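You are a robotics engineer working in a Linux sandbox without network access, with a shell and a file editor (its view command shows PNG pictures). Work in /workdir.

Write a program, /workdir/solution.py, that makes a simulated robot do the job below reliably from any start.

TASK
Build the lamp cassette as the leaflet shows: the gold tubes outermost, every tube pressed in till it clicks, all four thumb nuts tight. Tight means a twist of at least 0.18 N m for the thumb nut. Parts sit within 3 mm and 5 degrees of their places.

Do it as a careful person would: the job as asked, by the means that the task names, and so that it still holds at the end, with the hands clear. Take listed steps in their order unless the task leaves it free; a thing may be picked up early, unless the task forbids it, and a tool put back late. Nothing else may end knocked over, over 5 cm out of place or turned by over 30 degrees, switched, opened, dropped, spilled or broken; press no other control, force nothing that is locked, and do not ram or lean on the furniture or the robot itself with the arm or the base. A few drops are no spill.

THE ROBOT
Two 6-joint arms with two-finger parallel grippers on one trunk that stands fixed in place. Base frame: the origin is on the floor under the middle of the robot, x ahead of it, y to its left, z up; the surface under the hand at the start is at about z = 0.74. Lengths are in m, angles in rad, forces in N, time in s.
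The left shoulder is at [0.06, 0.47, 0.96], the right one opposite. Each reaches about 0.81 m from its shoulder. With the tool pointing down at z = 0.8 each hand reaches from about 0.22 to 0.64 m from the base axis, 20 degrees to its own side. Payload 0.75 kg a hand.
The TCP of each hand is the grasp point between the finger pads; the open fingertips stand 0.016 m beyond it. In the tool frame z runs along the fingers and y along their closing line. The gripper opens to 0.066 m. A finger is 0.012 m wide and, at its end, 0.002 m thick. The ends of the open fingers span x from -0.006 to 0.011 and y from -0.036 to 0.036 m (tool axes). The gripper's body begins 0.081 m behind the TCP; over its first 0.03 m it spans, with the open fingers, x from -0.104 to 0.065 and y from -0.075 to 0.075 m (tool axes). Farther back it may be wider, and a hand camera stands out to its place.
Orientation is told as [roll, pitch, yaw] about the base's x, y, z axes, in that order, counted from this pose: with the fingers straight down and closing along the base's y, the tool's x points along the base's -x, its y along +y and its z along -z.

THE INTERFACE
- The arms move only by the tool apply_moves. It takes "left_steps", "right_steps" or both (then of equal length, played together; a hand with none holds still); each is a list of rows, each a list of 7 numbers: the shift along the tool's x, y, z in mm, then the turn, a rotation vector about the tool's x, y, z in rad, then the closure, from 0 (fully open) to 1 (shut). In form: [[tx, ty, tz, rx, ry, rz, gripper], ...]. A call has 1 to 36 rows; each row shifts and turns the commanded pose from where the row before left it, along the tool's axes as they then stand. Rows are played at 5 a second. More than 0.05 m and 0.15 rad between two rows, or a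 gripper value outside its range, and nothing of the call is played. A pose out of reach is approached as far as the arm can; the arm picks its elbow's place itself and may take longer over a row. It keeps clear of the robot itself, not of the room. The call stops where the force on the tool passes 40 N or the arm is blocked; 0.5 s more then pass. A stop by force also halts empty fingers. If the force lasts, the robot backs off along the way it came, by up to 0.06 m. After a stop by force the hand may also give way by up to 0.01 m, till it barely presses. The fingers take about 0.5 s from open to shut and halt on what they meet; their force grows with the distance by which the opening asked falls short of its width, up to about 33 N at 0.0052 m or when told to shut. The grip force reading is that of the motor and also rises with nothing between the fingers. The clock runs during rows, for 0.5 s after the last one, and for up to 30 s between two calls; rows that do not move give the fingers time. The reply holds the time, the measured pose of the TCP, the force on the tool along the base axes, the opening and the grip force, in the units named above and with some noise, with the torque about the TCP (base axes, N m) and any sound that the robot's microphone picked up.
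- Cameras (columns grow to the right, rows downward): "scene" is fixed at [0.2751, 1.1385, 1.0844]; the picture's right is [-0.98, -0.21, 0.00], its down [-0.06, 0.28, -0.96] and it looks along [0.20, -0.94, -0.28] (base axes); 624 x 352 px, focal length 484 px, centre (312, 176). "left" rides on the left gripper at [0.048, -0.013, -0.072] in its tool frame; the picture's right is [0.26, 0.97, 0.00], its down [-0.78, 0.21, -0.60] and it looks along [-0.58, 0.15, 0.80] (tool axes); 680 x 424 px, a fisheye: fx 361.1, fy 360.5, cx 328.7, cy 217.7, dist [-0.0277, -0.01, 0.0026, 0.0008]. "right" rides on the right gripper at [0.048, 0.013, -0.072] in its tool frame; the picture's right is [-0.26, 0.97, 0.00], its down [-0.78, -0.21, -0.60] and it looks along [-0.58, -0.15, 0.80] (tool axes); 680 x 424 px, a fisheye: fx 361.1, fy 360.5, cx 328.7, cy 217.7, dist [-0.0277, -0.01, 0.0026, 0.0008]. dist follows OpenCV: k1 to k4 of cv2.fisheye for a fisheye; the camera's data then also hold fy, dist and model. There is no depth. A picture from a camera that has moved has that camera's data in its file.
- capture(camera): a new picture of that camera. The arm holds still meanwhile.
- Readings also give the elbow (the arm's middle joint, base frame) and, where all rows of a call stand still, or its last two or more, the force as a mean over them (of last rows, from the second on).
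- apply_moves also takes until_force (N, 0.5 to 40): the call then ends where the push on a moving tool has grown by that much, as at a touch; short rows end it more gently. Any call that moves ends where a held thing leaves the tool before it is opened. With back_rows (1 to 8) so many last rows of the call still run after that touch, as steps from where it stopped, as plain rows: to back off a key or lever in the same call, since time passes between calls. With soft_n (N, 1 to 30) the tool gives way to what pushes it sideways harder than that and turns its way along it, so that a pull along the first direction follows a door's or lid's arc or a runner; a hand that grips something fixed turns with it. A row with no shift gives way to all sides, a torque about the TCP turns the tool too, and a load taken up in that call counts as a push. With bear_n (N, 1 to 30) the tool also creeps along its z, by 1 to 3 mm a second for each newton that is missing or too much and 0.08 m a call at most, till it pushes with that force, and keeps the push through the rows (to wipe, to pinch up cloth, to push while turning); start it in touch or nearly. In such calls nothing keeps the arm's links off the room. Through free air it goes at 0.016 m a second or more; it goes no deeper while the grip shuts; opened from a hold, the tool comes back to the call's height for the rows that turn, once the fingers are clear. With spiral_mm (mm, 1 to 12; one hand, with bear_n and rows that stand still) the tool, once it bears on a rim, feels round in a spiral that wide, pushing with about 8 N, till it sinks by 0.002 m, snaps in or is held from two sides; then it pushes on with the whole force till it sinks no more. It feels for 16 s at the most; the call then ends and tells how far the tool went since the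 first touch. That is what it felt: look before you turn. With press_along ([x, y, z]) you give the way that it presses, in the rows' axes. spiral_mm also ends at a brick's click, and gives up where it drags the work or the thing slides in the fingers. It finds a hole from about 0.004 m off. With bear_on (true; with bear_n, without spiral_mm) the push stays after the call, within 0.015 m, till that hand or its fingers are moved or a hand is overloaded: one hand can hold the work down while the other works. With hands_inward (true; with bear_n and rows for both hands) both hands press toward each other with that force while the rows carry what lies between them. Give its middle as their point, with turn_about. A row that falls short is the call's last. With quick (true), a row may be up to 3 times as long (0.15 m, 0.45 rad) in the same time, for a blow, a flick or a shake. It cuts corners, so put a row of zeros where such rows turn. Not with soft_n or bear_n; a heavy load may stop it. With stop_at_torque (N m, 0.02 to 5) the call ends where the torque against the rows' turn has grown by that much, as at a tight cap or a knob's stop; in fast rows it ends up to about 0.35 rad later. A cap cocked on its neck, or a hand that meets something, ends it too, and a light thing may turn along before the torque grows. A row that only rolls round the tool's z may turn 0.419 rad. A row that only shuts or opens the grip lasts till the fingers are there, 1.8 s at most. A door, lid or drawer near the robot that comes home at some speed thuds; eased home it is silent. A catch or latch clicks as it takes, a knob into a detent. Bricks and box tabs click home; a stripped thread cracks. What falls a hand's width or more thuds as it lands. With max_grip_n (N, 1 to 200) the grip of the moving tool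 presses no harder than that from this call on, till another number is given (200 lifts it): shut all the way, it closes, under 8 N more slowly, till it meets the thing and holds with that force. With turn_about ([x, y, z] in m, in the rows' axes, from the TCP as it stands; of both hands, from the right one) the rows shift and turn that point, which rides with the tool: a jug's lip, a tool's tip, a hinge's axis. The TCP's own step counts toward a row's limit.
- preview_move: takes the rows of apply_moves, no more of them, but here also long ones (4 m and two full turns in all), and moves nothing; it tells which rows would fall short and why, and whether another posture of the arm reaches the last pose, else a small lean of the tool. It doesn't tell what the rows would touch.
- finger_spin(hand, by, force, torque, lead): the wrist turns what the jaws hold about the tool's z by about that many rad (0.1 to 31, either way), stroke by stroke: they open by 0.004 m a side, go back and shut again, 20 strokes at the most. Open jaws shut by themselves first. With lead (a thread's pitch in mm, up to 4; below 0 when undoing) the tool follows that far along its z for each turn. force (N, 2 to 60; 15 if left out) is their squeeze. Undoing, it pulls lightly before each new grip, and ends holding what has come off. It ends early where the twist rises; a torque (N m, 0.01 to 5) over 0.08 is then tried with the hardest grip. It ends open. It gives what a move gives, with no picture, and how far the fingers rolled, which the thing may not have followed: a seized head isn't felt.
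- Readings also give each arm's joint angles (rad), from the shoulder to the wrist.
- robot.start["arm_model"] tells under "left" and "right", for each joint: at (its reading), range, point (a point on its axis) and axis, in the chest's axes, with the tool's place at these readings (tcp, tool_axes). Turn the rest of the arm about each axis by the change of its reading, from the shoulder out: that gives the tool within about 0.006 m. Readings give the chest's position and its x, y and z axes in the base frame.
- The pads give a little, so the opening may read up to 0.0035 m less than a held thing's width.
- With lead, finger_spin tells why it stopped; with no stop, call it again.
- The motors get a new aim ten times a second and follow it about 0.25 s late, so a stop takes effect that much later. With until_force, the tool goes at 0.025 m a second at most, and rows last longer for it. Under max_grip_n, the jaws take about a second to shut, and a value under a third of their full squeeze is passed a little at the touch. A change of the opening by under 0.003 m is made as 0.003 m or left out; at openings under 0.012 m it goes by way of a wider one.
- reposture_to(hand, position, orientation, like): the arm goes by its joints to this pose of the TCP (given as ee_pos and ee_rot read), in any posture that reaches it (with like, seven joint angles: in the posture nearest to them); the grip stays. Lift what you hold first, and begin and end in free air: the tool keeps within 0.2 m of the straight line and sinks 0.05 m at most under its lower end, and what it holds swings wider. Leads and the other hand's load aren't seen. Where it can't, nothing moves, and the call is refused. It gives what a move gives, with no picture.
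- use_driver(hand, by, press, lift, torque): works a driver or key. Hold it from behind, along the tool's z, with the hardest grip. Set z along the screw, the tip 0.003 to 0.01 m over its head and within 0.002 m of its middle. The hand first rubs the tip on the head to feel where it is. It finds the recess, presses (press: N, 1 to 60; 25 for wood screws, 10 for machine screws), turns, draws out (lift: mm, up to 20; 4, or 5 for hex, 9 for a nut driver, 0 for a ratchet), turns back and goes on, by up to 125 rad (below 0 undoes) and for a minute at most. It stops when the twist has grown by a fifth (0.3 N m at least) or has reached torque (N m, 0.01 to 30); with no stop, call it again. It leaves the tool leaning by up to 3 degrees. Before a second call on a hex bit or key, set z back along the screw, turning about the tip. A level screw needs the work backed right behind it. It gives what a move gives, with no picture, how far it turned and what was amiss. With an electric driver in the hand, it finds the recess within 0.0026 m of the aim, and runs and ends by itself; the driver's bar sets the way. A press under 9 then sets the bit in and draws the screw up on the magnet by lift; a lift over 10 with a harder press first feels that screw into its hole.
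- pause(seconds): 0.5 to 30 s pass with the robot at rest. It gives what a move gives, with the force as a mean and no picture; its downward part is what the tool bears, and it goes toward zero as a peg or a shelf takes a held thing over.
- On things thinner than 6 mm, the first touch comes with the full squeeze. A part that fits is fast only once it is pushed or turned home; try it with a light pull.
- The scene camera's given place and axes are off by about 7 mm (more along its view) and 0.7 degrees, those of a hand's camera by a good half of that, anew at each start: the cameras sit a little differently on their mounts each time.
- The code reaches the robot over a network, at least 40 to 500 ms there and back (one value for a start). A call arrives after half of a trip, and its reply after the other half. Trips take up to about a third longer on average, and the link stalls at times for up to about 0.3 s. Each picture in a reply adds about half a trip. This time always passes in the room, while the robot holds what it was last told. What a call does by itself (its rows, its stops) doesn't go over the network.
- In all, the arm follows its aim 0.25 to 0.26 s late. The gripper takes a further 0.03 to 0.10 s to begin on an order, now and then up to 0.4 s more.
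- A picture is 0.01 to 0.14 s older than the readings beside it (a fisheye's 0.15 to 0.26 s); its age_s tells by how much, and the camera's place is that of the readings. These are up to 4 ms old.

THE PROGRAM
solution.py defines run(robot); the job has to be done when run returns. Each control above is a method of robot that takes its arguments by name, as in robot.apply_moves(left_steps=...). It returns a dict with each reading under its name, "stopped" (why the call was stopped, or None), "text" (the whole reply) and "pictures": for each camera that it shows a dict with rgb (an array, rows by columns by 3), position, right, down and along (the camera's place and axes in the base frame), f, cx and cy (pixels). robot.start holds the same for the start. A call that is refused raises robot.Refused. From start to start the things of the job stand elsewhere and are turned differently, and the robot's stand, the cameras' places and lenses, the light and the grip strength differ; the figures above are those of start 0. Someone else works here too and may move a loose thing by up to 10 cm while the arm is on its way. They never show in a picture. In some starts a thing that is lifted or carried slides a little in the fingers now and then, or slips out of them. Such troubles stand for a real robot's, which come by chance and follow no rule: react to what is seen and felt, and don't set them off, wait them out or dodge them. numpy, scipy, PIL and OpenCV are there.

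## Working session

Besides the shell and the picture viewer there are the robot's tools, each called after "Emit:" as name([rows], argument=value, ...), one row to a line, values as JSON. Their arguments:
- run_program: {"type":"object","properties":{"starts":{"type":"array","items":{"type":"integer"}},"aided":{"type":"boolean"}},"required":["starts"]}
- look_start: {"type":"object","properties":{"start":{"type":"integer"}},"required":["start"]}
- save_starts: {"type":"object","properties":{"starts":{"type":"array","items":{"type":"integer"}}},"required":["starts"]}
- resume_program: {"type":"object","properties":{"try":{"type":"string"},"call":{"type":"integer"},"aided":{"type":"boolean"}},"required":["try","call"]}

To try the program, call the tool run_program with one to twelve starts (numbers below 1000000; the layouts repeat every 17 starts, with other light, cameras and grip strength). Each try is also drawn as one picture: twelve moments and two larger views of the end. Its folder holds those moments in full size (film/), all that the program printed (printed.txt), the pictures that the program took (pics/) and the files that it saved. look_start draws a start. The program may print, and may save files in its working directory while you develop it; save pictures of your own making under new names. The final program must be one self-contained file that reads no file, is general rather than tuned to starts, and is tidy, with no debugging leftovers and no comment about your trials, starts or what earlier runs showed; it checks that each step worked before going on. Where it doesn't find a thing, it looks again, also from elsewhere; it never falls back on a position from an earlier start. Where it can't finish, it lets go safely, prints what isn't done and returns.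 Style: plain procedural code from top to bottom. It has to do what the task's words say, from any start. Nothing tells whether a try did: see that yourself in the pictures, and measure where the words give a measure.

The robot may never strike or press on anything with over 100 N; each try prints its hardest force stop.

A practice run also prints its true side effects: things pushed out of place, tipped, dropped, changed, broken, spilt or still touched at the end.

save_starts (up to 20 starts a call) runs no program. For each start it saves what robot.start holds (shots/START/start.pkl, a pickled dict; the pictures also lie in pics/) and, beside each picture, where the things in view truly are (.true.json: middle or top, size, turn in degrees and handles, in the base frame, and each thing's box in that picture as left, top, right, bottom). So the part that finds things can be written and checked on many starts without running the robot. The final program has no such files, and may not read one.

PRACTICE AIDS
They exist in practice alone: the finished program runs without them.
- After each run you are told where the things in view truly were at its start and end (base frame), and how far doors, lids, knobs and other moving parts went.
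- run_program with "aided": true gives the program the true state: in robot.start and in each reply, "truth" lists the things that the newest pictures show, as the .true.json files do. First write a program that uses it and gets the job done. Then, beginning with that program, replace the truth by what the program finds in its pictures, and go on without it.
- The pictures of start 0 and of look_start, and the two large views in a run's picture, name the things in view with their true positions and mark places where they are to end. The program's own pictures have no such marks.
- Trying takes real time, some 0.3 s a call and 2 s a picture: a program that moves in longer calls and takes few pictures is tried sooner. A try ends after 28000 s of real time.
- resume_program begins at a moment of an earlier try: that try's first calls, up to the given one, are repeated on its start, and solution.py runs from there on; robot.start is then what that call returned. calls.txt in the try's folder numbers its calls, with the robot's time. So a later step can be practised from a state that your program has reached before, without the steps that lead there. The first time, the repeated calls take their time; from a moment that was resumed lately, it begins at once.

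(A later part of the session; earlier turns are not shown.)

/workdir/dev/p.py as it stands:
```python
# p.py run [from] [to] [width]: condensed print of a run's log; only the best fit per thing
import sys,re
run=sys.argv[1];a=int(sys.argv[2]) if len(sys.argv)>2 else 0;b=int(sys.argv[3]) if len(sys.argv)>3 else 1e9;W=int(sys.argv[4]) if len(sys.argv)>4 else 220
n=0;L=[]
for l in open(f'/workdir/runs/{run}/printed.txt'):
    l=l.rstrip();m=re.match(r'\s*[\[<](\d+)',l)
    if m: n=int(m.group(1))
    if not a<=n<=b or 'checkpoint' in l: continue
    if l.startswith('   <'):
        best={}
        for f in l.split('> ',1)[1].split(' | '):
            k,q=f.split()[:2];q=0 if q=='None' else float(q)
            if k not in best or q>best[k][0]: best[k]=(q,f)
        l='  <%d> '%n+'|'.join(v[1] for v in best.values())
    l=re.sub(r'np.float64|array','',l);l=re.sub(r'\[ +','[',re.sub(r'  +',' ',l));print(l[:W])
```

Emit:
run_program(starts=[17,29,26,33], aided=true)

```text
start 17: the program ran to its end; ended at 2040 s after 1424 calls; force stops 18, the hardest at 40 N; side effects: none; picture: runs/037_start17/film.png
truly, at the start (base frame, m): cassette housing middle [0.486, 0.05, 0.771], turned 180.0 degrees; wire guard middle [0.435, -0.199, 0.753], turned -107.0 degrees; end cover middle [0.608, 0.548, 0.75], turned 36.0 degrees; end cover middle [0.589, -0.47, 0.75], turned 101.0 degrees; gold quartz tube middle [0.411, 0.293, 0.761], turned -94.0 degrees; ruby quartz tube middle [0.377, 0.295, 0.761], turned -94.0 degrees; ruby quartz tube middle [0.445, 0.29, 0.761], turned -94.0 degrees; ruby quartz tube middle [0.546, 0.283, 0.761], turned -94.0 degrees; ruby quartz tube middle [0.478, 0.288, 0.761], turned -94.0 degrees; gold quartz tube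 middle [0.512, 0.286, 0.761], turned -94.0 degrees; thumb nut middle [0.324, 0.428, 0.749], turned -132.0 degrees; thumb nut middle [0.308, 0.189, 0.749], turned 96.0 degrees; thumb nut middle [0.285, 0.055, 0.749], turned -25.0 degrees; thumb nut middle [0.302, 0.272, 0.749], turned 18.0 degrees; lamp cradle middle [0.463, 0.289, 0.749], turned -94.0 degrees
truly, at the end (base frame, m): cassette housing middle [0.36, 0.058, 0.771], turned -177.0 degrees; wire guard middle [0.36, 0.059, 0.793], turned 3.0 degrees; end cover middle [0.458, 0.062, 0.795], turned 3.0 degrees; end cover middle [0.262, 0.052, 0.795], turned -177.0 degrees; gold quartz tube middle [0.364, -0.027, 0.768], turned 3.0 degrees; ruby quartz tube middle [0.361, 0.041, 0.768], turned 3.0 degrees; ruby quartz tube middle [0.363, 0.007, 0.768], turned 3.0 degrees; ruby quartz tube middle [0.357, 0.109, 0.768], turned 3.0 degrees; ruby quartz tube middle [0.359, 0.075, 0.768], turned 3.0 degrees; gold quartz tube middle [0.355, 0.143, 0.768], turned 3.0 degrees; thumb nut middle [0.254, -0.028, 0.797], turned 172.0 degrees; thumb nut middle [0.246, 0.132, 0.797], turned 173.0 degrees; thumb nut middle [0.474, -0.016, 0.803], turned -7.0 degrees; thumb nut middle [0.465, 0.144, 0.797], turned -1.0 degrees; lamp cradle middle [0.457, 0.302, 0.749], turned -94.0 degrees
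r the stop); the commanded pose is now the measured one
   <1385> housing0 0.78 [-1.5  0.2  0.1]
   [1389 t=1984 apply_moves] stopped in row 4 (left hand): the force on the tool passed its limit at 40 N (the readings are from after the stop); the commanded pose is now the measured one
   <1393> housing0 0.84 [-0.1  4.  -1. ] | cradle1 0.71 [ 0.1  0.9 -1.2] | cradle1 0.71 [ 0.2  0.4 -2.4] | cradle1 0.71 [ 4.5 -3.9  1.6] | cradle1 0.71 [-4.2  4.7 -6.4] | cradle1 0.71 [ 6.7  4.9 -0.7] | cradle1 0.71 [11.   0.7  3.3] | cradle1 0.71 [ 2.4  9.2 -4.7] | cradle1 0.71 [-6.4 -4.2 -3.9] | cradle1 0.71 [-2.1 -8.5  0.1] | cradle1 0.71 [-10.8   0.2  -7.9] | cradle1 0.35 [-7.2  4.9 20.6] | cradle1 0.05 [-8.1  8.6 -2.8] | cradle1 0.10 [-1.   1.5 -2.3] | cradle1 0.07 [-5.8 -4.4 -2.2] | cradle1 0.10 [ 2.7 12.9 -7.7] | cradle1 0.08 [-11.5   0.5  -3.3]
[1393 t=1991] shove [-0.  -0.1 -0. ] -> (array([363.9 ,  52.65]), np.float64(2.6893187634375484)) true ([0.359, 0.061, 0.771], -177.0, 0)
[1393 t=1991] plan_twist cost 11.4 [-0.   -0.09 -0.  ] right
   <1397> housing0 0.78 [ 0.1 -1.5  0.3]
   [1401 t=2004 apply_moves] stopped in row 5 (left hand): the force on the tool passed its limit at 40 N (the readings are from after the stop); the commanded pose is now the measured one
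   <1406> housing0 0.79 [-0.7 -0.1 -0.2]
   [1410 t=2016 apply_moves] stopped in row 4 (left hand): the force on the tool passed its limit at 40 N (the readings are from after the stop); the commanded pose is now the measured one
   <1415> housing0 0.79 [-1.2  0.5  0.1]
   [1419 t=2029 apply_moves] stopped in row 5 (left hand): the force on the tool passed its limit at 40 N (the readings are from after the stop); the commanded pose is now the measured one
   <1423> housing0 0.84 [-1.3  3.1 -0.9] | cradle1 0.71 [ 0.   0.5 -0.9] | cradle1 0.71 [ 0.1 -0.1 -2. ] | cradle1 0.71 [ 4.4 -4.4  2. ] | cradle1 0.70 [-4.2  4.2 -6. ] | cradle1 0.71 [ 6.6  4.5 -0.4] | cradle1 0.70 [10.9  0.2  3.6] | cradle1 0.71 [ 2.3  8.8 -4.4] | cradle1 0.71 [-6.5 -4.6 -3.6] | cradle1 0.71 [-2.1 -8.9  0.5] | cradle1 0.70 [-10.8  -0.3  -7.5] | cradle1 0.35 [-6.  10.6 20.9] | cradle1 0.07 [-14.    2.6  -1.8] | cradle1 0.11 [-1.1  0.8 -2. ] | cradle1 0.08 [-4.5  0.7 -1.9] | cradle1 0.09 [ 2.4  1.6 -0.9]
[1423 t=2036] shove [-0.   -0.09 -0.  ] -> (array([364.81,  49.99]), np.float64(2.3984800736923026)) true ([0.36, 0.058, 0.771], -177.0, 0)
The lamp cassette isn't finished: a thumb nut isn't tight
calls 1425 pictures 215 real 2086 cpu 54

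start 29: the program ran to its end; ended at 1393 s after 1301 calls; force stops 10, the hardest at 49 N; side effects: none; picture: runs/037_start29/film.png
truly, at the start (base frame, m): cassette housing middle [0.521, 0.173, 0.771], turned -79.0 degrees; wire guard middle [0.533, -0.064, 0.753], turned -90.0 degrees; end cover middle [0.55, 0.614, 0.75], turned -93.0 degrees; end cover middle [0.509, -0.292, 0.75], turned -28.0 degrees; gold quartz tube middle [0.502, 0.451, 0.761], turned -85.0 degrees; ruby quartz tube middle [0.468, 0.448, 0.761], turned -85.0 degrees; ruby quartz tube middle [0.536, 0.454, 0.761], turned -85.0 degrees; ruby quartz tube middle [0.638, 0.462, 0.761], turned -85.0 degrees; ruby quartz tube middle [0.57, 0.456, 0.761], turned -85.0 degrees; gold quartz tube middle [0.604, 0.459, 0.761], turned -85.0 degrees; thumb nut middle [0.5, 0.719, 0.749], turned 145.0 degrees; thumb nut middle [0.341, 0.581, 0.749], turned -75.0 degrees; thumb nut middle [0.407, 0.507, 0.749], turned 119.0 degrees; thumb nut middle [0.348, 0.524, 0.749], turned -179.0 degrees; lamp cradle middle [0.555, 0.455, 0.749], turned -85.0 degrees
truly, at the end (base frame, m): cassette housing middle [0.4, 0.163, 0.771], turned -73.0 degrees; wire guard middle [0.533, -0.064, 0.753], turned -90.0 degrees; end cover middle [0.55, 0.614, 0.75], turned -93.0 degrees; end cover middle [0.509, -0.292, 0.75], turned -28.0 degrees; gold quartz tube middle [0.5, 0.451, 0.761], turned -85.0 degrees; ruby quartz tube middle [0.449, 0.178, 0.768], turned -73.0 degrees; ruby quartz tube middle [0.422, 0.772, 0.748], turned 108.0 degrees; ruby quartz tube middle [0.357, 0.661, 0.748], turned -73.0 degrees; ruby quartz tube middle [0.365, 0.383, 0.748], turned 107.0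 degrees; gold quartz tube middle [0.601, 0.459, 0.761], turned -85.0 degrees; thumb nut middle [0.5, 0.719, 0.749], turned 145.0 degrees; thumb nut middle [0.341, 0.581, 0.749], turned -75.0 degrees; thumb nut middle [0.407, 0.507, 0.749], turned 119.0 degrees; thumb nut middle [0.348, 0.524, 0.749], turned -179.0 degrees; lamp cradle middle [0.551, 0.455, 0.749], turned -85.0 degrees
5  0.  -0.8] | housing0 0.82 [ 0.1  0.  -0. ]
[1223 t=1307] inspect_seat True err [-0.81 -0.38 13.46 -0.17  0.98 -0.42]
[1227 t=1311] sink from err [-1.77  1.61 14.89 -0.06  0.44  0.17] dz [-0. -0.] dxy [0.1 0.1] to err [-1.71  1.53 14.86 -0.01  0.61  0.11]
[1231 t=1314] sink from err [-2.35 -1.74 13.01  0.02  0.43 -0.05] dz [-0.1 -0.2] dxy [0.  0.1] to err [-2.39 -1.82 12.81  0.02  0.48 -0.05]
[1235 t=1318] sink from err [ 0.17 -1.62 13.02 -0.33  0.59  0.19] dz [-0.1 -0.2] dxy [0.1 0.1] to err [ 0.03 -1.66 12.81 -0.34  0.71  0.25]
[1239 t=1322] sink from err [-3.19 -1.63 13.22 -0.36  0.59  0.16] dz [-0.3 -0.4] dxy [0.1 0.1] to err [-3.22 -1.72 12.83 -0.35  0.59  0.16]
[1243 t=1325] sink from err [-0.21 -1.64 13.03 -0.03  0.31  0.11] dz [-0.2 -0.2] dxy [0.1 0.1] to err [-0.34 -1.69 12.83 -0.04  0.37  0.22]
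[1247 t=1329] sink from err [-1.09  1.79 14.72 -0.35  0.42  0.15] dz [-0. -0.] dxy [0.  0.1] to err [-1.12  1.75 14.69 -0.3   0.6   0.2 ]
   <1251> ruby14 0.78 [ 0.3 -0.  -0.4] | ruby14 0.87 [ 0.6 -0.  -7.7] | housing0 0.81 [-0.   0.   0.2]
[1251 t=1332] inspect_seat True err [ 0.42  1.51 22.42  0.45 -3.1   0.41]
[1259 t=1340] settle False miss 4.29
[1259 t=1340] place ruby14 False (array([-1.6 , -1.52, 20.97, -0.27,  0.6 ]), ([0.446, 0.179, 0.789], -72.0, 125))
   <1263> ruby14 0.70 [-0.5  0.  -0.1] | ruby14 0.75 [ 1.  -0.1 -1.9] | housing0 0.71 [-0.1  0.3  0.3]
[1263 t=1344] inspect_seat True err [ 3.78  2.05 43.78  0.41 -2.46 -0.36]
   <1267> ruby14 0.89 [ 2. -0. -2.] | ruby14 0.69 [ 0.4 -0.8  0.2] | housing0 0.78 [ 0.2 -0.3 -0.4]
[1267 t=1347] inspect_seat True err [ 4.13  1.24 29.58  0.46 -1.04 -0.07]
[1275 t=1355] settle False miss 6.56
[1275 t=1355] place ruby14 False (array([-3.51, -1.46, 24.97, -0.63,  0.58]), ([0.447, 0.18, 0.792], -73.0, 125))
   <1279> ruby14 0.51 [-1.6 -0.6  2.1] | ruby14 0.84 [-0.2 -0.3 -0.2] | housing0 0.71 [-0.1  0.4  0.4]
[1279 t=1359] inspect_seat True err [ 0.02  0.97 47.63  0.34  1.52  0.23]
   <1283> ruby14 0.88 [ 1.1 -0.1 -0.9] | ruby14 0.87 [ 1.3 -0.1 -1.1] | housing0 0.78 [-0.1 -0.1 -0.2]
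[1283 t=1362] inspect_seat True err [ 1.63  1.23 31.84 -0.31 -0.49  0.25]
[1291 t=1370] settle False miss 6.77
[1291 t=1370] place ruby14 False (array([-3.13, -0.78, 26.45, -0.38,  0.87]), ([0.448, 0.176, 0.793], -72.0, 128))
[1296 t=1383] sink from  dz [-0.  -0.1] dxy [0.1 0.1] to 
The lamp cassette isn't finished: a ruby part won't go into its seat
   <1300> ruby14 0.89 [-3.5 -7.6  0.2]
calls 1302 pictures 161 real 1587 cpu 47

start 26: the program ran to its end; ended at 1887 s after 1450 calls; force stops 41, the hardest at 40 N; side effects: none; picture: runs/037_start26/film.png
truly, at the start (base frame, m): cassette housing middle [0.512, 0.107, 0.771], turned 1.0 degrees; wire guard middle [0.465, -0.167, 0.753], turned -116.0 degrees; end cover middle [0.576, 0.582, 0.75], turned 105.0 degrees; end cover middle [0.539, -0.397, 0.75], turned -51.0 degrees; gold quartz tube middle [0.455, 0.354, 0.761], turned -89.0 degrees; ruby quartz tube middle [0.421, 0.353, 0.761], turned -89.0 degrees; ruby quartz tube middle [0.489, 0.355, 0.761], turned -89.0 degrees; ruby quartz tube middle [0.591, 0.357, 0.761], turned -89.0 degrees; ruby quartz tube middle [0.523, 0.355, 0.761], turned -89.0 degrees; gold quartz tube middle [0.557, 0.356, 0.761], turned -89.0 degrees; thumb nut middle [0.379, 0.487, 0.749], turned 92.0 degrees; thumb nut middle [0.326, 0.373, 0.749], turned -147.0 degrees; thumb nut middle [0.332, 0.28, 0.749], turned 50.0 degrees; thumb nut middle [0.321, 0.161, 0.749], turned 135.0 degrees; lamp cradle middle [0.508, 0.355, 0.749], turned -89.0 degrees
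truly, at the end (base frame, m): cassette housing middle [0.411, 0.035, 0.771], turned 3.0 degrees; wire guard middle [0.411, 0.035, 0.793], turned 3.0 degrees; end cover middle [0.509, 0.04, 0.795], turned 3.0 degrees; end cover middle [0.314, 0.031, 0.795], turned -177.0 degrees; gold quartz tube middle [0.416, -0.05, 0.768], turned 3.0 degrees; ruby quartz tube middle [0.409, 0.086, 0.768], turned 3.0 degrees; ruby quartz tube middle [0.414, -0.016, 0.768], turned 3.0 degrees; ruby quartz tube middle [0.411, 0.052, 0.768], turned 3.0 degrees; ruby quartz tube middle [0.412, 0.018, 0.768], turned 3.0 degrees; gold quartz tube middle [0.407, 0.12, 0.768], turned 3.0 degrees; thumb nut middle [0.517, 0.12, 0.797], turned -64.0 degrees; thumb nut middle [0.298, 0.109, 0.797], turned 155.0 degrees; thumb nut middle [0.525, -0.04, 0.803], turned 135.0 degrees; thumb nut middle [0.305, -0.051, 0.797], turned -166.0 degrees; lamp cradle middle [0.498, 0.356, 0.749], turned -89.0 degrees
t hand): the force on the tool passed its limit at 40 N (the readings are from after the stop); the commanded pose is now the measured one
   <1419> housing0 0.88 [-0.7  1.7  0.6] | cradle1 0.67 [ 0.9  2.2 -2.1] | cradle1 0.67 [ 1.   1.5 -3.5] | cradle1 0.67 [ 5.1 -3.   0.1] | cradle1 0.67 [-3.1  5.9 -7.1] | cradle1 0.67 [ 8.1  5.6 -2.5] | cradle1 0.67 [12.2  1.2  1.1] | cradle1 0.67 [ 3.9 10.1 -6.1] | cradle1 0.67 [-6.1 -2.6 -4.3] | cradle1 0.67 [-2.  -7.1 -0.7] | cradle1 0.66 [-10.3   1.8  -7.9] | cradle1 0.67 [ 0.3  1.5 -3.7] | cradle1 0.32 [ 6.6 -0.9 13. ] | cradle1 0.43 [ 7.3 -5.1 -2.8] | cradle1 0.21 [12.6 -5.1 17.5] | cradle1 0.11 [ 9.  -8.5 -1.8] | cradle1 0.18 [17.3 -0.2 13.9] | cradle1 0.05 [4.2 3.7 1.4] | cradle1 0.41 [10.8 -9.4 -0.6]
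[1419 t=1844] shove [-0.   -0.17 -0.  ] -> (array([403.65,  40.72]), np.float64(3.4663068649517044)) true ([0.41, 0.038, 0.771], 3.0, 0)
[1419 t=1844] plan_twist cost 13.5 [-0.   -0.15 -0.  ] right
   <1423> housing0 0.83 [-0.2 -0.7 -0.8]
   [1427 t=1856 apply_moves] stopped in row 4 (left hand): the force on the tool passed its limit at 40 N (the readings are from after the stop); the commanded pose is now the measured one
   <1432> housing0 0.83 [-1.2  0.6 -0.1]
   [1436 t=1867 apply_moves] stopped in row 4 (left hand): the force on the tool passed its limit at 40 N (the readings are from after the stop); the commanded pose is now the measured one
   <1441> housing0 0.83 [-0.9 -0.   0.2]
   [1445 t=1878 apply_moves] stopped in row 4 (left hand): the force on the tool passed its limit at 40 N (the readings are from after the stop); the commanded pose is now the measured one
   <1449> housing0 0.89 [-2.4  1.3  0.4] | cradle1 0.67 [ 0.8  2.2 -1.9] | cradle1 0.67 [ 0.9  1.5 -3.1] | cradle1 0.67 [ 5.  -3.   0.4] | cradle1 0.67 [-3.2  5.9 -6.6] | cradle1 0.67 [ 8.   5.6 -2.1] | cradle1 0.67 [12.   1.2  1.5] | cradle1 0.67 [ 3.9 10.1 -5.6] | cradle1 0.67 [-6.2 -2.7 -4. ] | cradle1 0.67 [-2.1 -7.2 -0.5] | cradle1 0.67 [-10.4   1.8  -7.5] | cradle1 0.67 [ 0.2  1.5 -3.4] | cradle1 0.32 [ 3.9  2.2 12. ] | cradle1 0.44 [ 7.3 -5.  -2.2] | cradle1 0.22 [10.  -2.1 16.3] | cradle1 0.11 [ 6.4 -5.  -1.9] | cradle1 0.05 [ 1.8  2.  -3.8] | cradle1 0.18 [16.1  3.3 13.7] | cradle1 0.41 [14.  -6.5  0.5]
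[1449 t=1884] shove [-0.   -0.15 -0.  ] -> (array([405.15,  37.44]), np.float64(3.049547880457824)) true ([0.411, 0.035, 0.771], 3.0, 0)
The lamp cassette isn't finished: a thumb nut isn't tight
calls 1451 pictures 230 real 1988 cpu 63

start 33: the program ran to its end; ended at 1635 s after 1325 calls; force stops 37, the hardest at 40 N; side effects: none; picture: runs/037_start33/film.png
truly, at the start (base frame, m): cassette housing middle [0.399, 0.074, 0.771], turned -1.0 degrees; wire guard middle [0.446, -0.159, 0.753], turned -83.0 degrees; end cover middle [0.454, 0.577, 0.75], turned 7.0 degrees; end cover middle [0.43, -0.389, 0.75], turned -128.0 degrees; gold quartz tube middle [0.379, 0.324, 0.761], turned -96.0 degrees; ruby quartz tube middle [0.345, 0.327, 0.761], turned -96.0 degrees; ruby quartz tube middle [0.413, 0.321, 0.761], turned -96.0 degrees; ruby quartz tube middle [0.514, 0.311, 0.761], turned -96.0 degrees; ruby quartz tube middle [0.447, 0.318, 0.761], turned -96.0 degrees; gold quartz tube middle [0.481, 0.314, 0.761], turned -96.0 degrees; thumb nut middle [0.266, 0.442, 0.749], turned -104.0 degrees; thumb nut middle [0.376, 0.578, 0.749], turned -103.0 degrees; thumb nut middle [0.267, 0.494, 0.749], turned 154.0 degrees; thumb nut middle [0.247, 0.254, 0.749], turned 47.0 degrees; lamp cradle middle [0.431, 0.319, 0.749], turned -96.0 degrees; cassette leaflet middle [0.697, 0.222, 0.873], turned -87.0 degrees
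truly, at the end (base frame, m): cassette housing middle [0.427, 0.003, 0.771], turned -6.0 degrees; wire guard middle [0.426, 0.004, 0.793], turned -6.0 degrees; end cover middle [0.329, 0.013, 0.795], turned 174.0 degrees; end cover middle [0.524, -0.008, 0.795], turned -5.0 degrees; gold quartz tube middle [0.418, -0.081, 0.768], turned 174.0 degrees; ruby quartz tube middle [0.432, 0.054, 0.768], turned -6.0 degrees; ruby quartz tube middle [0.429, 0.02, 0.768], turned -6.0 degrees; ruby quartz tube middle [0.425, -0.014, 0.768], turned -6.0 degrees; ruby quartz tube middle [0.422, -0.048, 0.768], turned -6.0 degrees; gold quartz tube middle [0.436, 0.088, 0.768], turned -6.0 degrees; thumb nut middle [0.31, -0.065, 0.797], turned -121.0 degrees; thumb nut middle [0.528, -0.088, 0.803], turned 98.0 degrees; thumb nut middle [0.326, 0.094, 0.797], turned 97.0 degrees; thumb nut middle [0.544, 0.072, 0.797], turned 158.0 degrees; lamp cradle middle [0.427, 0.32, 0.749], turned -96.0 degrees
eadings are from after the stop); the commanded pose is now the measured one
   <1286> housing0 0.85 [ 0.1 -0.1  0.1]
   [1290 t=1585 apply_moves] stopped in row 6 (left hand): the force on the tool passed its limit at 40 N (the readings are from after the stop); the commanded pose is now the measured one
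   <1294> housing0 0.91 [-2.2  3.3 -0.2] | cradle1 0.74 [ 1.4  1.4 -0.7] | cradle1 0.74 [1.3 1.8 0. ] | cradle1 0.74 [ 6.1 -2.2  2.9] | cradle1 0.74 [-3.5  6.  -2.7] | cradle1 0.75 [7.4 6.2 0.5] | cradle1 0.75 [12.2  2.2  3.3] | cradle1 0.74 [ 2.6 10.3 -2.2] | cradle1 0.74 [-4.8 -2.5 -0.4] | cradle1 0.74 [-0.  -6.6  2.4] | cradle1 0.74 [-9.7  1.6 -3. ] | cradle1 0.74 [3.5 0.6 1.1] | cradle1 0.18 [-0.4 -4.  -3.1] | cradle1 0.09 [-4.6  3.6  0.6] | cradle1 0.12 [8.9 6.2 4.6] | cradle1 0.04 [  5.  -10.8   2.9] | cradle1 0.05 [ 7.4 -8.3  1.7]
[1294 t=1591] shove [-0.   -0.09 -0.  ] -> (array([416.64,  13.56]), np.float64(-4.775049306108516)) true ([0.426, 0.006, 0.771], -5.0, 0)
[1294 t=1591] plan_twist cost 11.0 [-0.   -0.09 -0.  ] right
   <1298> housing0 0.85 [-2.4 -1.9 -0.5]
   [1302 t=1602 apply_moves] stopped in row 4 (left hand): the force on the tool passed its limit at 40 N (the readings are from after the stop); the commanded pose is now the measured one
   <1307> housing0 0.86 [-0.7  0.2 -0. ]
   [1311 t=1613 apply_moves] stopped in row 4 (left hand): the force on the tool passed its limit at 40 N (the readings are from after the stop); the commanded pose is now the measured one
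   <1316> housing0 0.86 [-0.9  0.5 -0.1]
   [1320 t=1624 apply_moves] stopped in row 4 (left hand): the force on the tool passed its limit at 40 N (the readings are from after the stop); the commanded pose is now the measured one
   <1324> housing0 0.91 [-0.9  4.  -0.1] | cradle1 0.74 [ 1.4  1.2 -0.5] | cradle1 0.74 [1.2 1.7 0.4] | cradle1 0.74 [ 6.  -2.3  3.2] | cradle1 0.74 [-3.6  5.9 -2.2] | cradle1 0.74 [7.4 6.1 0.7] | cradle1 0.74 [12.1  2.1  3.5] | cradle1 0.74 [ 2.6 10.2 -2. ] | cradle1 0.74 [-4.9 -2.6  0. ] | cradle1 0.74 [-0.2 -6.7  2.9] | cradle1 0.74 [-9.8  1.5 -2.5] | cradle1 0.74 [ 4.7 -0.8  2.2] | cradle1 0.09 [ -8.5 -11.1   2. ] | cradle1 0.31 [-14.4   2.3  -3.3] | cradle1 0.08 [14.3 -2.5  2.6] | cradle1 0.03 [11.2 -9.1  4.5]
[1324 t=1630] shove [-0.   -0.09 -0.  ] -> (array([417.86,  10.9 ]), np.float64(-5.295173071086563)) true ([0.427, 0.003, 0.771], -6.0, 0)
The lamp cassette isn't finished: a thumb nut isn't tight
calls 1326 pictures 218 real 1782 cpu 56
```

```bash
cd /workdir && ls dev/resume.json 2>&1; for s in 17 26 33; do echo "#### $s"; python3 dev/p.py 037_start$s 0 9999 170 | grep -E "plan_|take|place|shove|tighten |forget|False" | cut -c1-150 | awk 'NR<=75'; done | cut -c1-140 | grep -v "place.*True" | grep -v "take.*True" | head -120
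```

```text
ls: cannot access 'dev/resume.json': No such file or directory
#### 17
[118 t=197] shove [-0.13 -0. -0. ] -> (([419.74, 63.33]), (-1.1175091556308372)) true ([0.415, 0.069, 0.771], 180.0, 0)
[139 t=233] shove [-0.06 -0. -0. ] -> (([367.2 , 69.31]), (-0.3315461510829488)) true ([0.362, 0.075, 0.771], -180.0, 0)
[142 t=238] plan_part cost 0.2 left ruby14 lean 5 width 11 shift None
[186 t=297] plan_part cost 0.1 left ruby16 lean -0 width 11 shift None
[233 t=360] plan_part cost 0.1 left ruby13 lean -0 width 11 shift None
[282 t=424] plan_part cost 0.1 left ruby11 lean -0 width 11 shift None
[327 t=485] plan_part cost 2.3 left gold15 lean 5 width 11 shift None
[373 t=546] plan_part cost 0.1 left gold12 lean -0 width 11 shift None
[419 t=607] plan_part cost 5.9 right guard2 lean 30 width 39 shift None
[469 t=676] plan_part cost 2.4 left cover3 lean 10 width 52 shift None
[523 t=751] place cover3 False (([-0.05, 0.17, -1.11, -0.31, -4.05]), ([0.459, 0.077, 0.795], 1.0, 0))
[523 t=751] plan_part cost 1.6 left cover3 lean -10 width 52 shift None
[570 t=811] plan_part cost 1.8 right cover5 lean 15 width 52 shift None
[621 t=887] plan_part cost 16.5 left nut10 lean 25 width 25 shift None
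[699 t=989] plan_part cost 0.1 left nut8 lean -5 width 25 shift None
[742 t=1043] plan_part cost 0.4 left nut9 lean -5 width 25 shift None
[906 t=1232] place nut9 False (([0.43, 1.91, 11.17, 0.03, 0.3 ]), ([0.25, 0.151, 0.821], 178.0, 3))
[936 t=1265] plan_part cost 0.4 left nut7 lean -10 width 25 shift None
[979 t=1322] plan_twist cost 0.0 None left
[1076 t=1477] tighten True (([11.97, -82.23, 0.32]), ([0.25, 0.156, 0.797], -178.0, 0))
[1076 t=1477] plan_twist cost 0.0 None right
[1174 t=1642] tighten True (([11.44, 79.98, 2.56]), ([0.251, -0.01, 0.797], -176.0, 0))
[1174 t=1642] plan_twist cost 0.0 None left
[1273 t=1807] tighten True (([11.49, 80.33, 2.15]), ([0.457, 0.165, 0.797], 13.0, 0))
[1273 t=1807] plan_twist cost 11.8 [-0. -0.1 -0. ] right
[1303 t=1856] shove [-0. -0.1 -0. ] -> (([361.3 , 63.83]), (3.842858346011013)) true ([0.354, 0.075, 0.771], -176.0, 0)
[1303 t=1856] plan_twist cost 12.0 [-0. -0.12 -0. ] right
[1333 t=1901] shove [-0. -0.12 -0. ] -> (([363.32, 54.5 ]), (3.006900785349548)) true ([0.358, 0.064, 0.771], -176.0, 0)
[1333 t=1901] plan_twist cost 11.5 [-0. -0.1 -0. ] right
[1363 t=1946] shove [-0. -0.1 -0. ] -> (([363.52, 53.46]), (2.821237892387)) true ([0.358, 0.062, 0.771], -176.0, 0)
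[1363 t=1946] plan_twist cost 11.5 [-0. -0.1 -0. ] right
[1393 t=1991] shove [-0. -0.1 -0. ] -> (([363.9 , 52.65]), (2.6893187634375484)) true ([0.359, 0.061, 0.771], -177.0, 0)
[1393 t=1991] plan_twist cost 11.4 [-0. -0.09 -0. ] right
[1423 t=2036] shove [-0. -0.09 -0. ] -> (([364.81, 49.99]), (2.3984800736923026)) true ([0.36, 0.058, 0.771], -177.0, 0)
#### 26
[94 t=138] shove [-0.15 -0. -0. ] -> (([364.97, 127.92]), (1.88090761022831)) true ([0.371, 0.128, 0.771], 2.0, 0)
[97 t=142] plan_part cost 0.1 left ruby14 lean -0 width 11 shift None
[141 t=191] plan_part cost 0.1 left ruby13 lean -0 width 11 shift None
[184 t=239] plan_part cost 0.1 left ruby11 lean -0 width 11 shift None
[233 t=294] plan_part cost 0.3 left ruby16 lean -5 width 11 shift None
[275 t=341] plan_part cost 0.1 left gold15 lean -0 width 11 shift None
[319 t=390] plan_part cost 0.1 left gold12 lean -0 width 11 shift None
[361 t=436] plan_part cost 13.0 right guard2 lean 10 width 11 shift [-0. -0.14 -0. ]
[366 t=447] forget guard2
[366 t=447] take guard2 False width 25.2 in hand
[369 t=453] plan_part cost 13.1 right guard2 lean 10 width 39 shift [-0. -0.12 -0. ]
[414 t=516] shove [-0. -0.12 -0. ] -> (([375.4 , 107.66]), (1.371923626697309)) true ([0.377, 0.101, 0.771], 1.0, 0)
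[444 t=556] shove [-0. -0.1 -0. ] -> (([375.2 , 85.26]), (0.7860632567308702)) true ([0.381, 0.083, 0.771], 1.0, 0)
[474 t=597] shove [-0. -0.07 -0. ] -> (([382.96, 50. ]), (-0.027585239644126125)) true ([0.389, 0.047, 0.771], 0.0, 0)
[504 t=637] shove [-0. -0.04 -0. ] -> (([391.09, 13.11]), (-1.0414257681380934)) true ([0.397, 0.009, 0.771], -1.0, 0)
[535 t=674] plan_part cost 12.1 left cover3 lean -15 width 52 shift [0. 0.07 0. ]
[581 t=742] shove [0. 0.06 0. ] -> (([391.27, 17.69]), (-0.023120305383903493)) true ([0.399, 0.015, 0.771], -1.0, 0)
[611 t=781] shove [0. 0.06 0. ] -> (([394.43, 29.6 ]), (0.7284224645832255)) true ([0.403, 0.027, 0.771], 0.0, 0)
[641 t=821] shove [0. 0.04 0. ] -> (([397.64, 42.23]), (1.3801612392710554)) true ([0.406, 0.04, 0.771], 1.0, 0)
[671 t=860] shove [0. 0.04 0. ] -> (([401.26, 54.81]), (2.176197536721704)) true ([0.41, 0.053, 0.771], 2.0, 0)
[715 t=910] plan_part cost 2.6 right cover5 lean 15 width 52 shift None
[724 t=930] forget cover5
[724 t=930] take cover5 False width 63.4 in hand
[727 t=938] plan_part cost 2.5 right cover5 lean 15 width 52 shift None
[773 t=995] plan_part cost 11.4 left nut10 lean 35 width 25 shift None
[830 t=1062] plan_part cost 0.7 left nut9 lean -10 width 25 shift None
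[882 t=1121] plan_part cost 0.6 left nut7 lean -10 width 25 shift None
[927 t=1170] plan_part cost 1.1 left nut8 lean -15 width 25 shift None
[970 t=1217] plan_twist cost 0.0 None left
[1066 t=1360] tighten True (([12.54, -80.42, 3.69]), ([0.297, 0.133, 0.797], 168.0, 0))
[1066 t=1360] plan_twist cost 0.0 None right
[1201 t=1540] tighten True (([12.05, 80.11, 3.98]), ([0.3, -0.034, 0.797], -160.0, 0))
[1201 t=1540] plan_twist cost 0.3 None left
[1299 t=1684] tighten True (([12.15, 80.36, 2.74]), ([0.507, 0.142, 0.797], -45.0, 0))
[1299 t=1684] plan_twist cost 14.2 [-0. -0.18 -0. ] right
[1329 t=1727] shove [-0. -0.18 -0. ] -> (([397.46, 54.38]), (4.491584587907052)) true ([0.404, 0.052, 0.771], 4.0, 0)
[1329 t=1727] plan_twist cost 13.9 [-0. -0.17 -0. ] right
[1359 t=1766] shove [-0. -0.17 -0. ] -> (([400.27, 47.96]), (3.9751780682574513)) true ([0.407, 0.046, 0.771], 4.0, 0)
[1359 t=1766] plan_twist cost 13.6 [-0. -0.17 -0. ] right
[1389 t=1805] shove [-0. -0.17 -0. ] -> (([401.54, 46.06]), (3.7355727839648507)) true ([0.408, 0.044, 0.771], 4.0, 0)
[1389 t=1805] plan_twist cost 13.6 [-0. -0.17 -0. ] right
[1419 t=1844] shove [-0. -0.17 -0. ] -> (([403.65, 40.72]), (3.4663068649517044)) true ([0.41, 0.038, 0.771], 3.0, 0)
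[1419 t=1844] plan_twist cost 13.5 [-0. -0.15 -0. ] right
[1449 t=1884] shove [-0. -0.15 -0. ] -> (([405.15, 37.44]), (3.049547880457824)) true ([0.411, 0.035, 0.771], 3.0, 0)
#### 33
[51 t=77] shove [-0.04 -0. -0. ] -> (([372.56, 79.94]), (-0.7211871089719335)) true ([0.377, 0.077, 0.771], -1.0, 0)
[54 t=80] plan_part cost 0.2 left ruby13 lean 5 width 11 shift None
[98 t=127] plan_part cost 0.1 left ruby11 lean -0 width 11 shift None
[141 t=173] plan_part cost 0.1 left ruby14 lean -0 width 11 shift None
[186 t=220] plan_part cost 0.6 left ruby16 lean -10 width 11 shift None
[237 t=273] plan_part cost 1.9 left gold15 lean -15 width 11 shift None
[281 t=320] plan_part cost 0.1 left gold12 lean -0 width 11 shift None
[325 t=366] plan_part cost 11.5 right guard2 lean 10 width 39 shift [-0. -0.07 -0. ]
[371 t=428] shove [-0. -0.07 -0. ] -> (([378.85, 42.66]), (-1.3592806099409376)) true ([0.384, 0.04, 0.771], -1.0, 0)
[392 t=455] shove [-0. -0.03 -0. ] -> (([382.08, 17.58]), (-1.6398850118525343)) true ([0.389, 0.014, 0.771], -2.0, 0)
[422 t=489] plan_part cost 12.5 right cover5 lean -10 width 52 shift [-0. -0.09 -0. ]
[469 t=549] shove [-0. -0.1 -0. ] -> (([383.11, 12.48]), (-1.9780261798305734)) true ([0.39, 0.008, 0.771], -2.0, 0)
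[499 t=587] shove [-0. -0.1 -0. ] -> (([387.57, -10.36]), (-2.566314172621231)) true ([0.395, -0.015, 0.771], -3.0, 0)
[529 t=624] shove [-0. -0.09 -0. ] -> (([390.18, -23.33]), (-3.1674362962390776)) true ([0.398, -0.028, 0.771], -3.0, 0)
[559 t=663] shove [-0. -0.07 -0. ] -> (([394.06, -43.26]), (-3.948730398887229)) true ([0.403, -0.049, 0.771], -4.0, 0)
[589 t=701] shove [-0. -0.06 -0. ] -> (([396. , -53.64]), (-4.425633816546758)) true ([0.405, -0.06, 0.771], -5.0, 0)
[599 t=712] plan_part cost 2.9 right cover5 lean -20 width 52 shift None
[646 t=764] plan_part cost 2.8 left cover3 lean -15 width 52 shift None
[696 t=824] plan_part cost 18.4 left nut8 lean 30 width 25 shift [0. 0.15 0. ]
[742 t=896] shove [0. 0.15 0. ] -> (([413. , 96.24]), (-4.149668105340611)) true ([0.428, 0.088, 0.771], -5.0, 0)
[772 t=930] plan_part cost 0.7 left nut10 lean -10 width 25 shift None
[815 t=973] plan_part cost 1.3 left nut9 lean -15 width 25 shift None
[860 t=1019] plan_part cost 1.4 left nut7 lean -15 width 25 shift None
[906 t=1065] plan_twist cost 0.0 None left
[992 t=1190] tighten True (([11.26, -80.56, 1.6 ]), ([0.325, 0.179, 0.797], 110.0, 0))
[992 t=1190] plan_twist cost 0.0 None left
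[1083 t=1311] tighten True (([11.72, 80.28, 2.11]), ([0.308, 0.022, 0.797], -102.0, 0))
[1083 t=1311] plan_twist cost 3.1 None left
[1174 t=1430] tighten True (([12.5 , 80.65, 1.01]), ([0.541, 0.162, 0.797], 172.0, 0))
[1174 t=1430] plan_twist cost 13.7 [-0. -0.17 -0. ] right
[1204 t=1475] shove [-0. -0.17 -0. ] -> (([414.97, 18.09]), (-4.157012069885724)) true ([0.424, 0.011, 0.771], -5.0, 0)
[1204 t=1475] plan_twist cost 11.0 [-0. -0.09 -0. ] right
[1234 t=1514] shove [-0. -0.09 -0. ] -> (([415.1 , 17.56]), (-4.276914142504882)) true ([0.424, 0.01, 0.771], -5.0, 0)
[1234 t=1514] plan_twist cost 11.0 [-0. -0.09 -0. ] right
[1264 t=1552] shove [-0. -0.09 -0. ] -> (([415.26, 17.28]), (-4.348134342696324)) true ([0.425, 0.01, 0.771], -5.0, 0)
[1264 t=1552] plan_twist cost 11.0 [-0. -0.09 -0. ] right
[1294 t=1591] shove [-0. -0.09 -0. ] -> (([416.64, 13.56]), (-4.775049306108516)) true ([0.426, 0.006, 0.771], -5.0, 0)
[1294 t=1591] plan_twist cost 11.0 [-0. -0.09 -0. ] right
[1324 t=1630] shove [-0. -0.09 -0. ] -> (([417.86, 10.9 ]), (-5.295173071086563)) true ([0.427, 0.003, 0.771], -6.0, 0)
```

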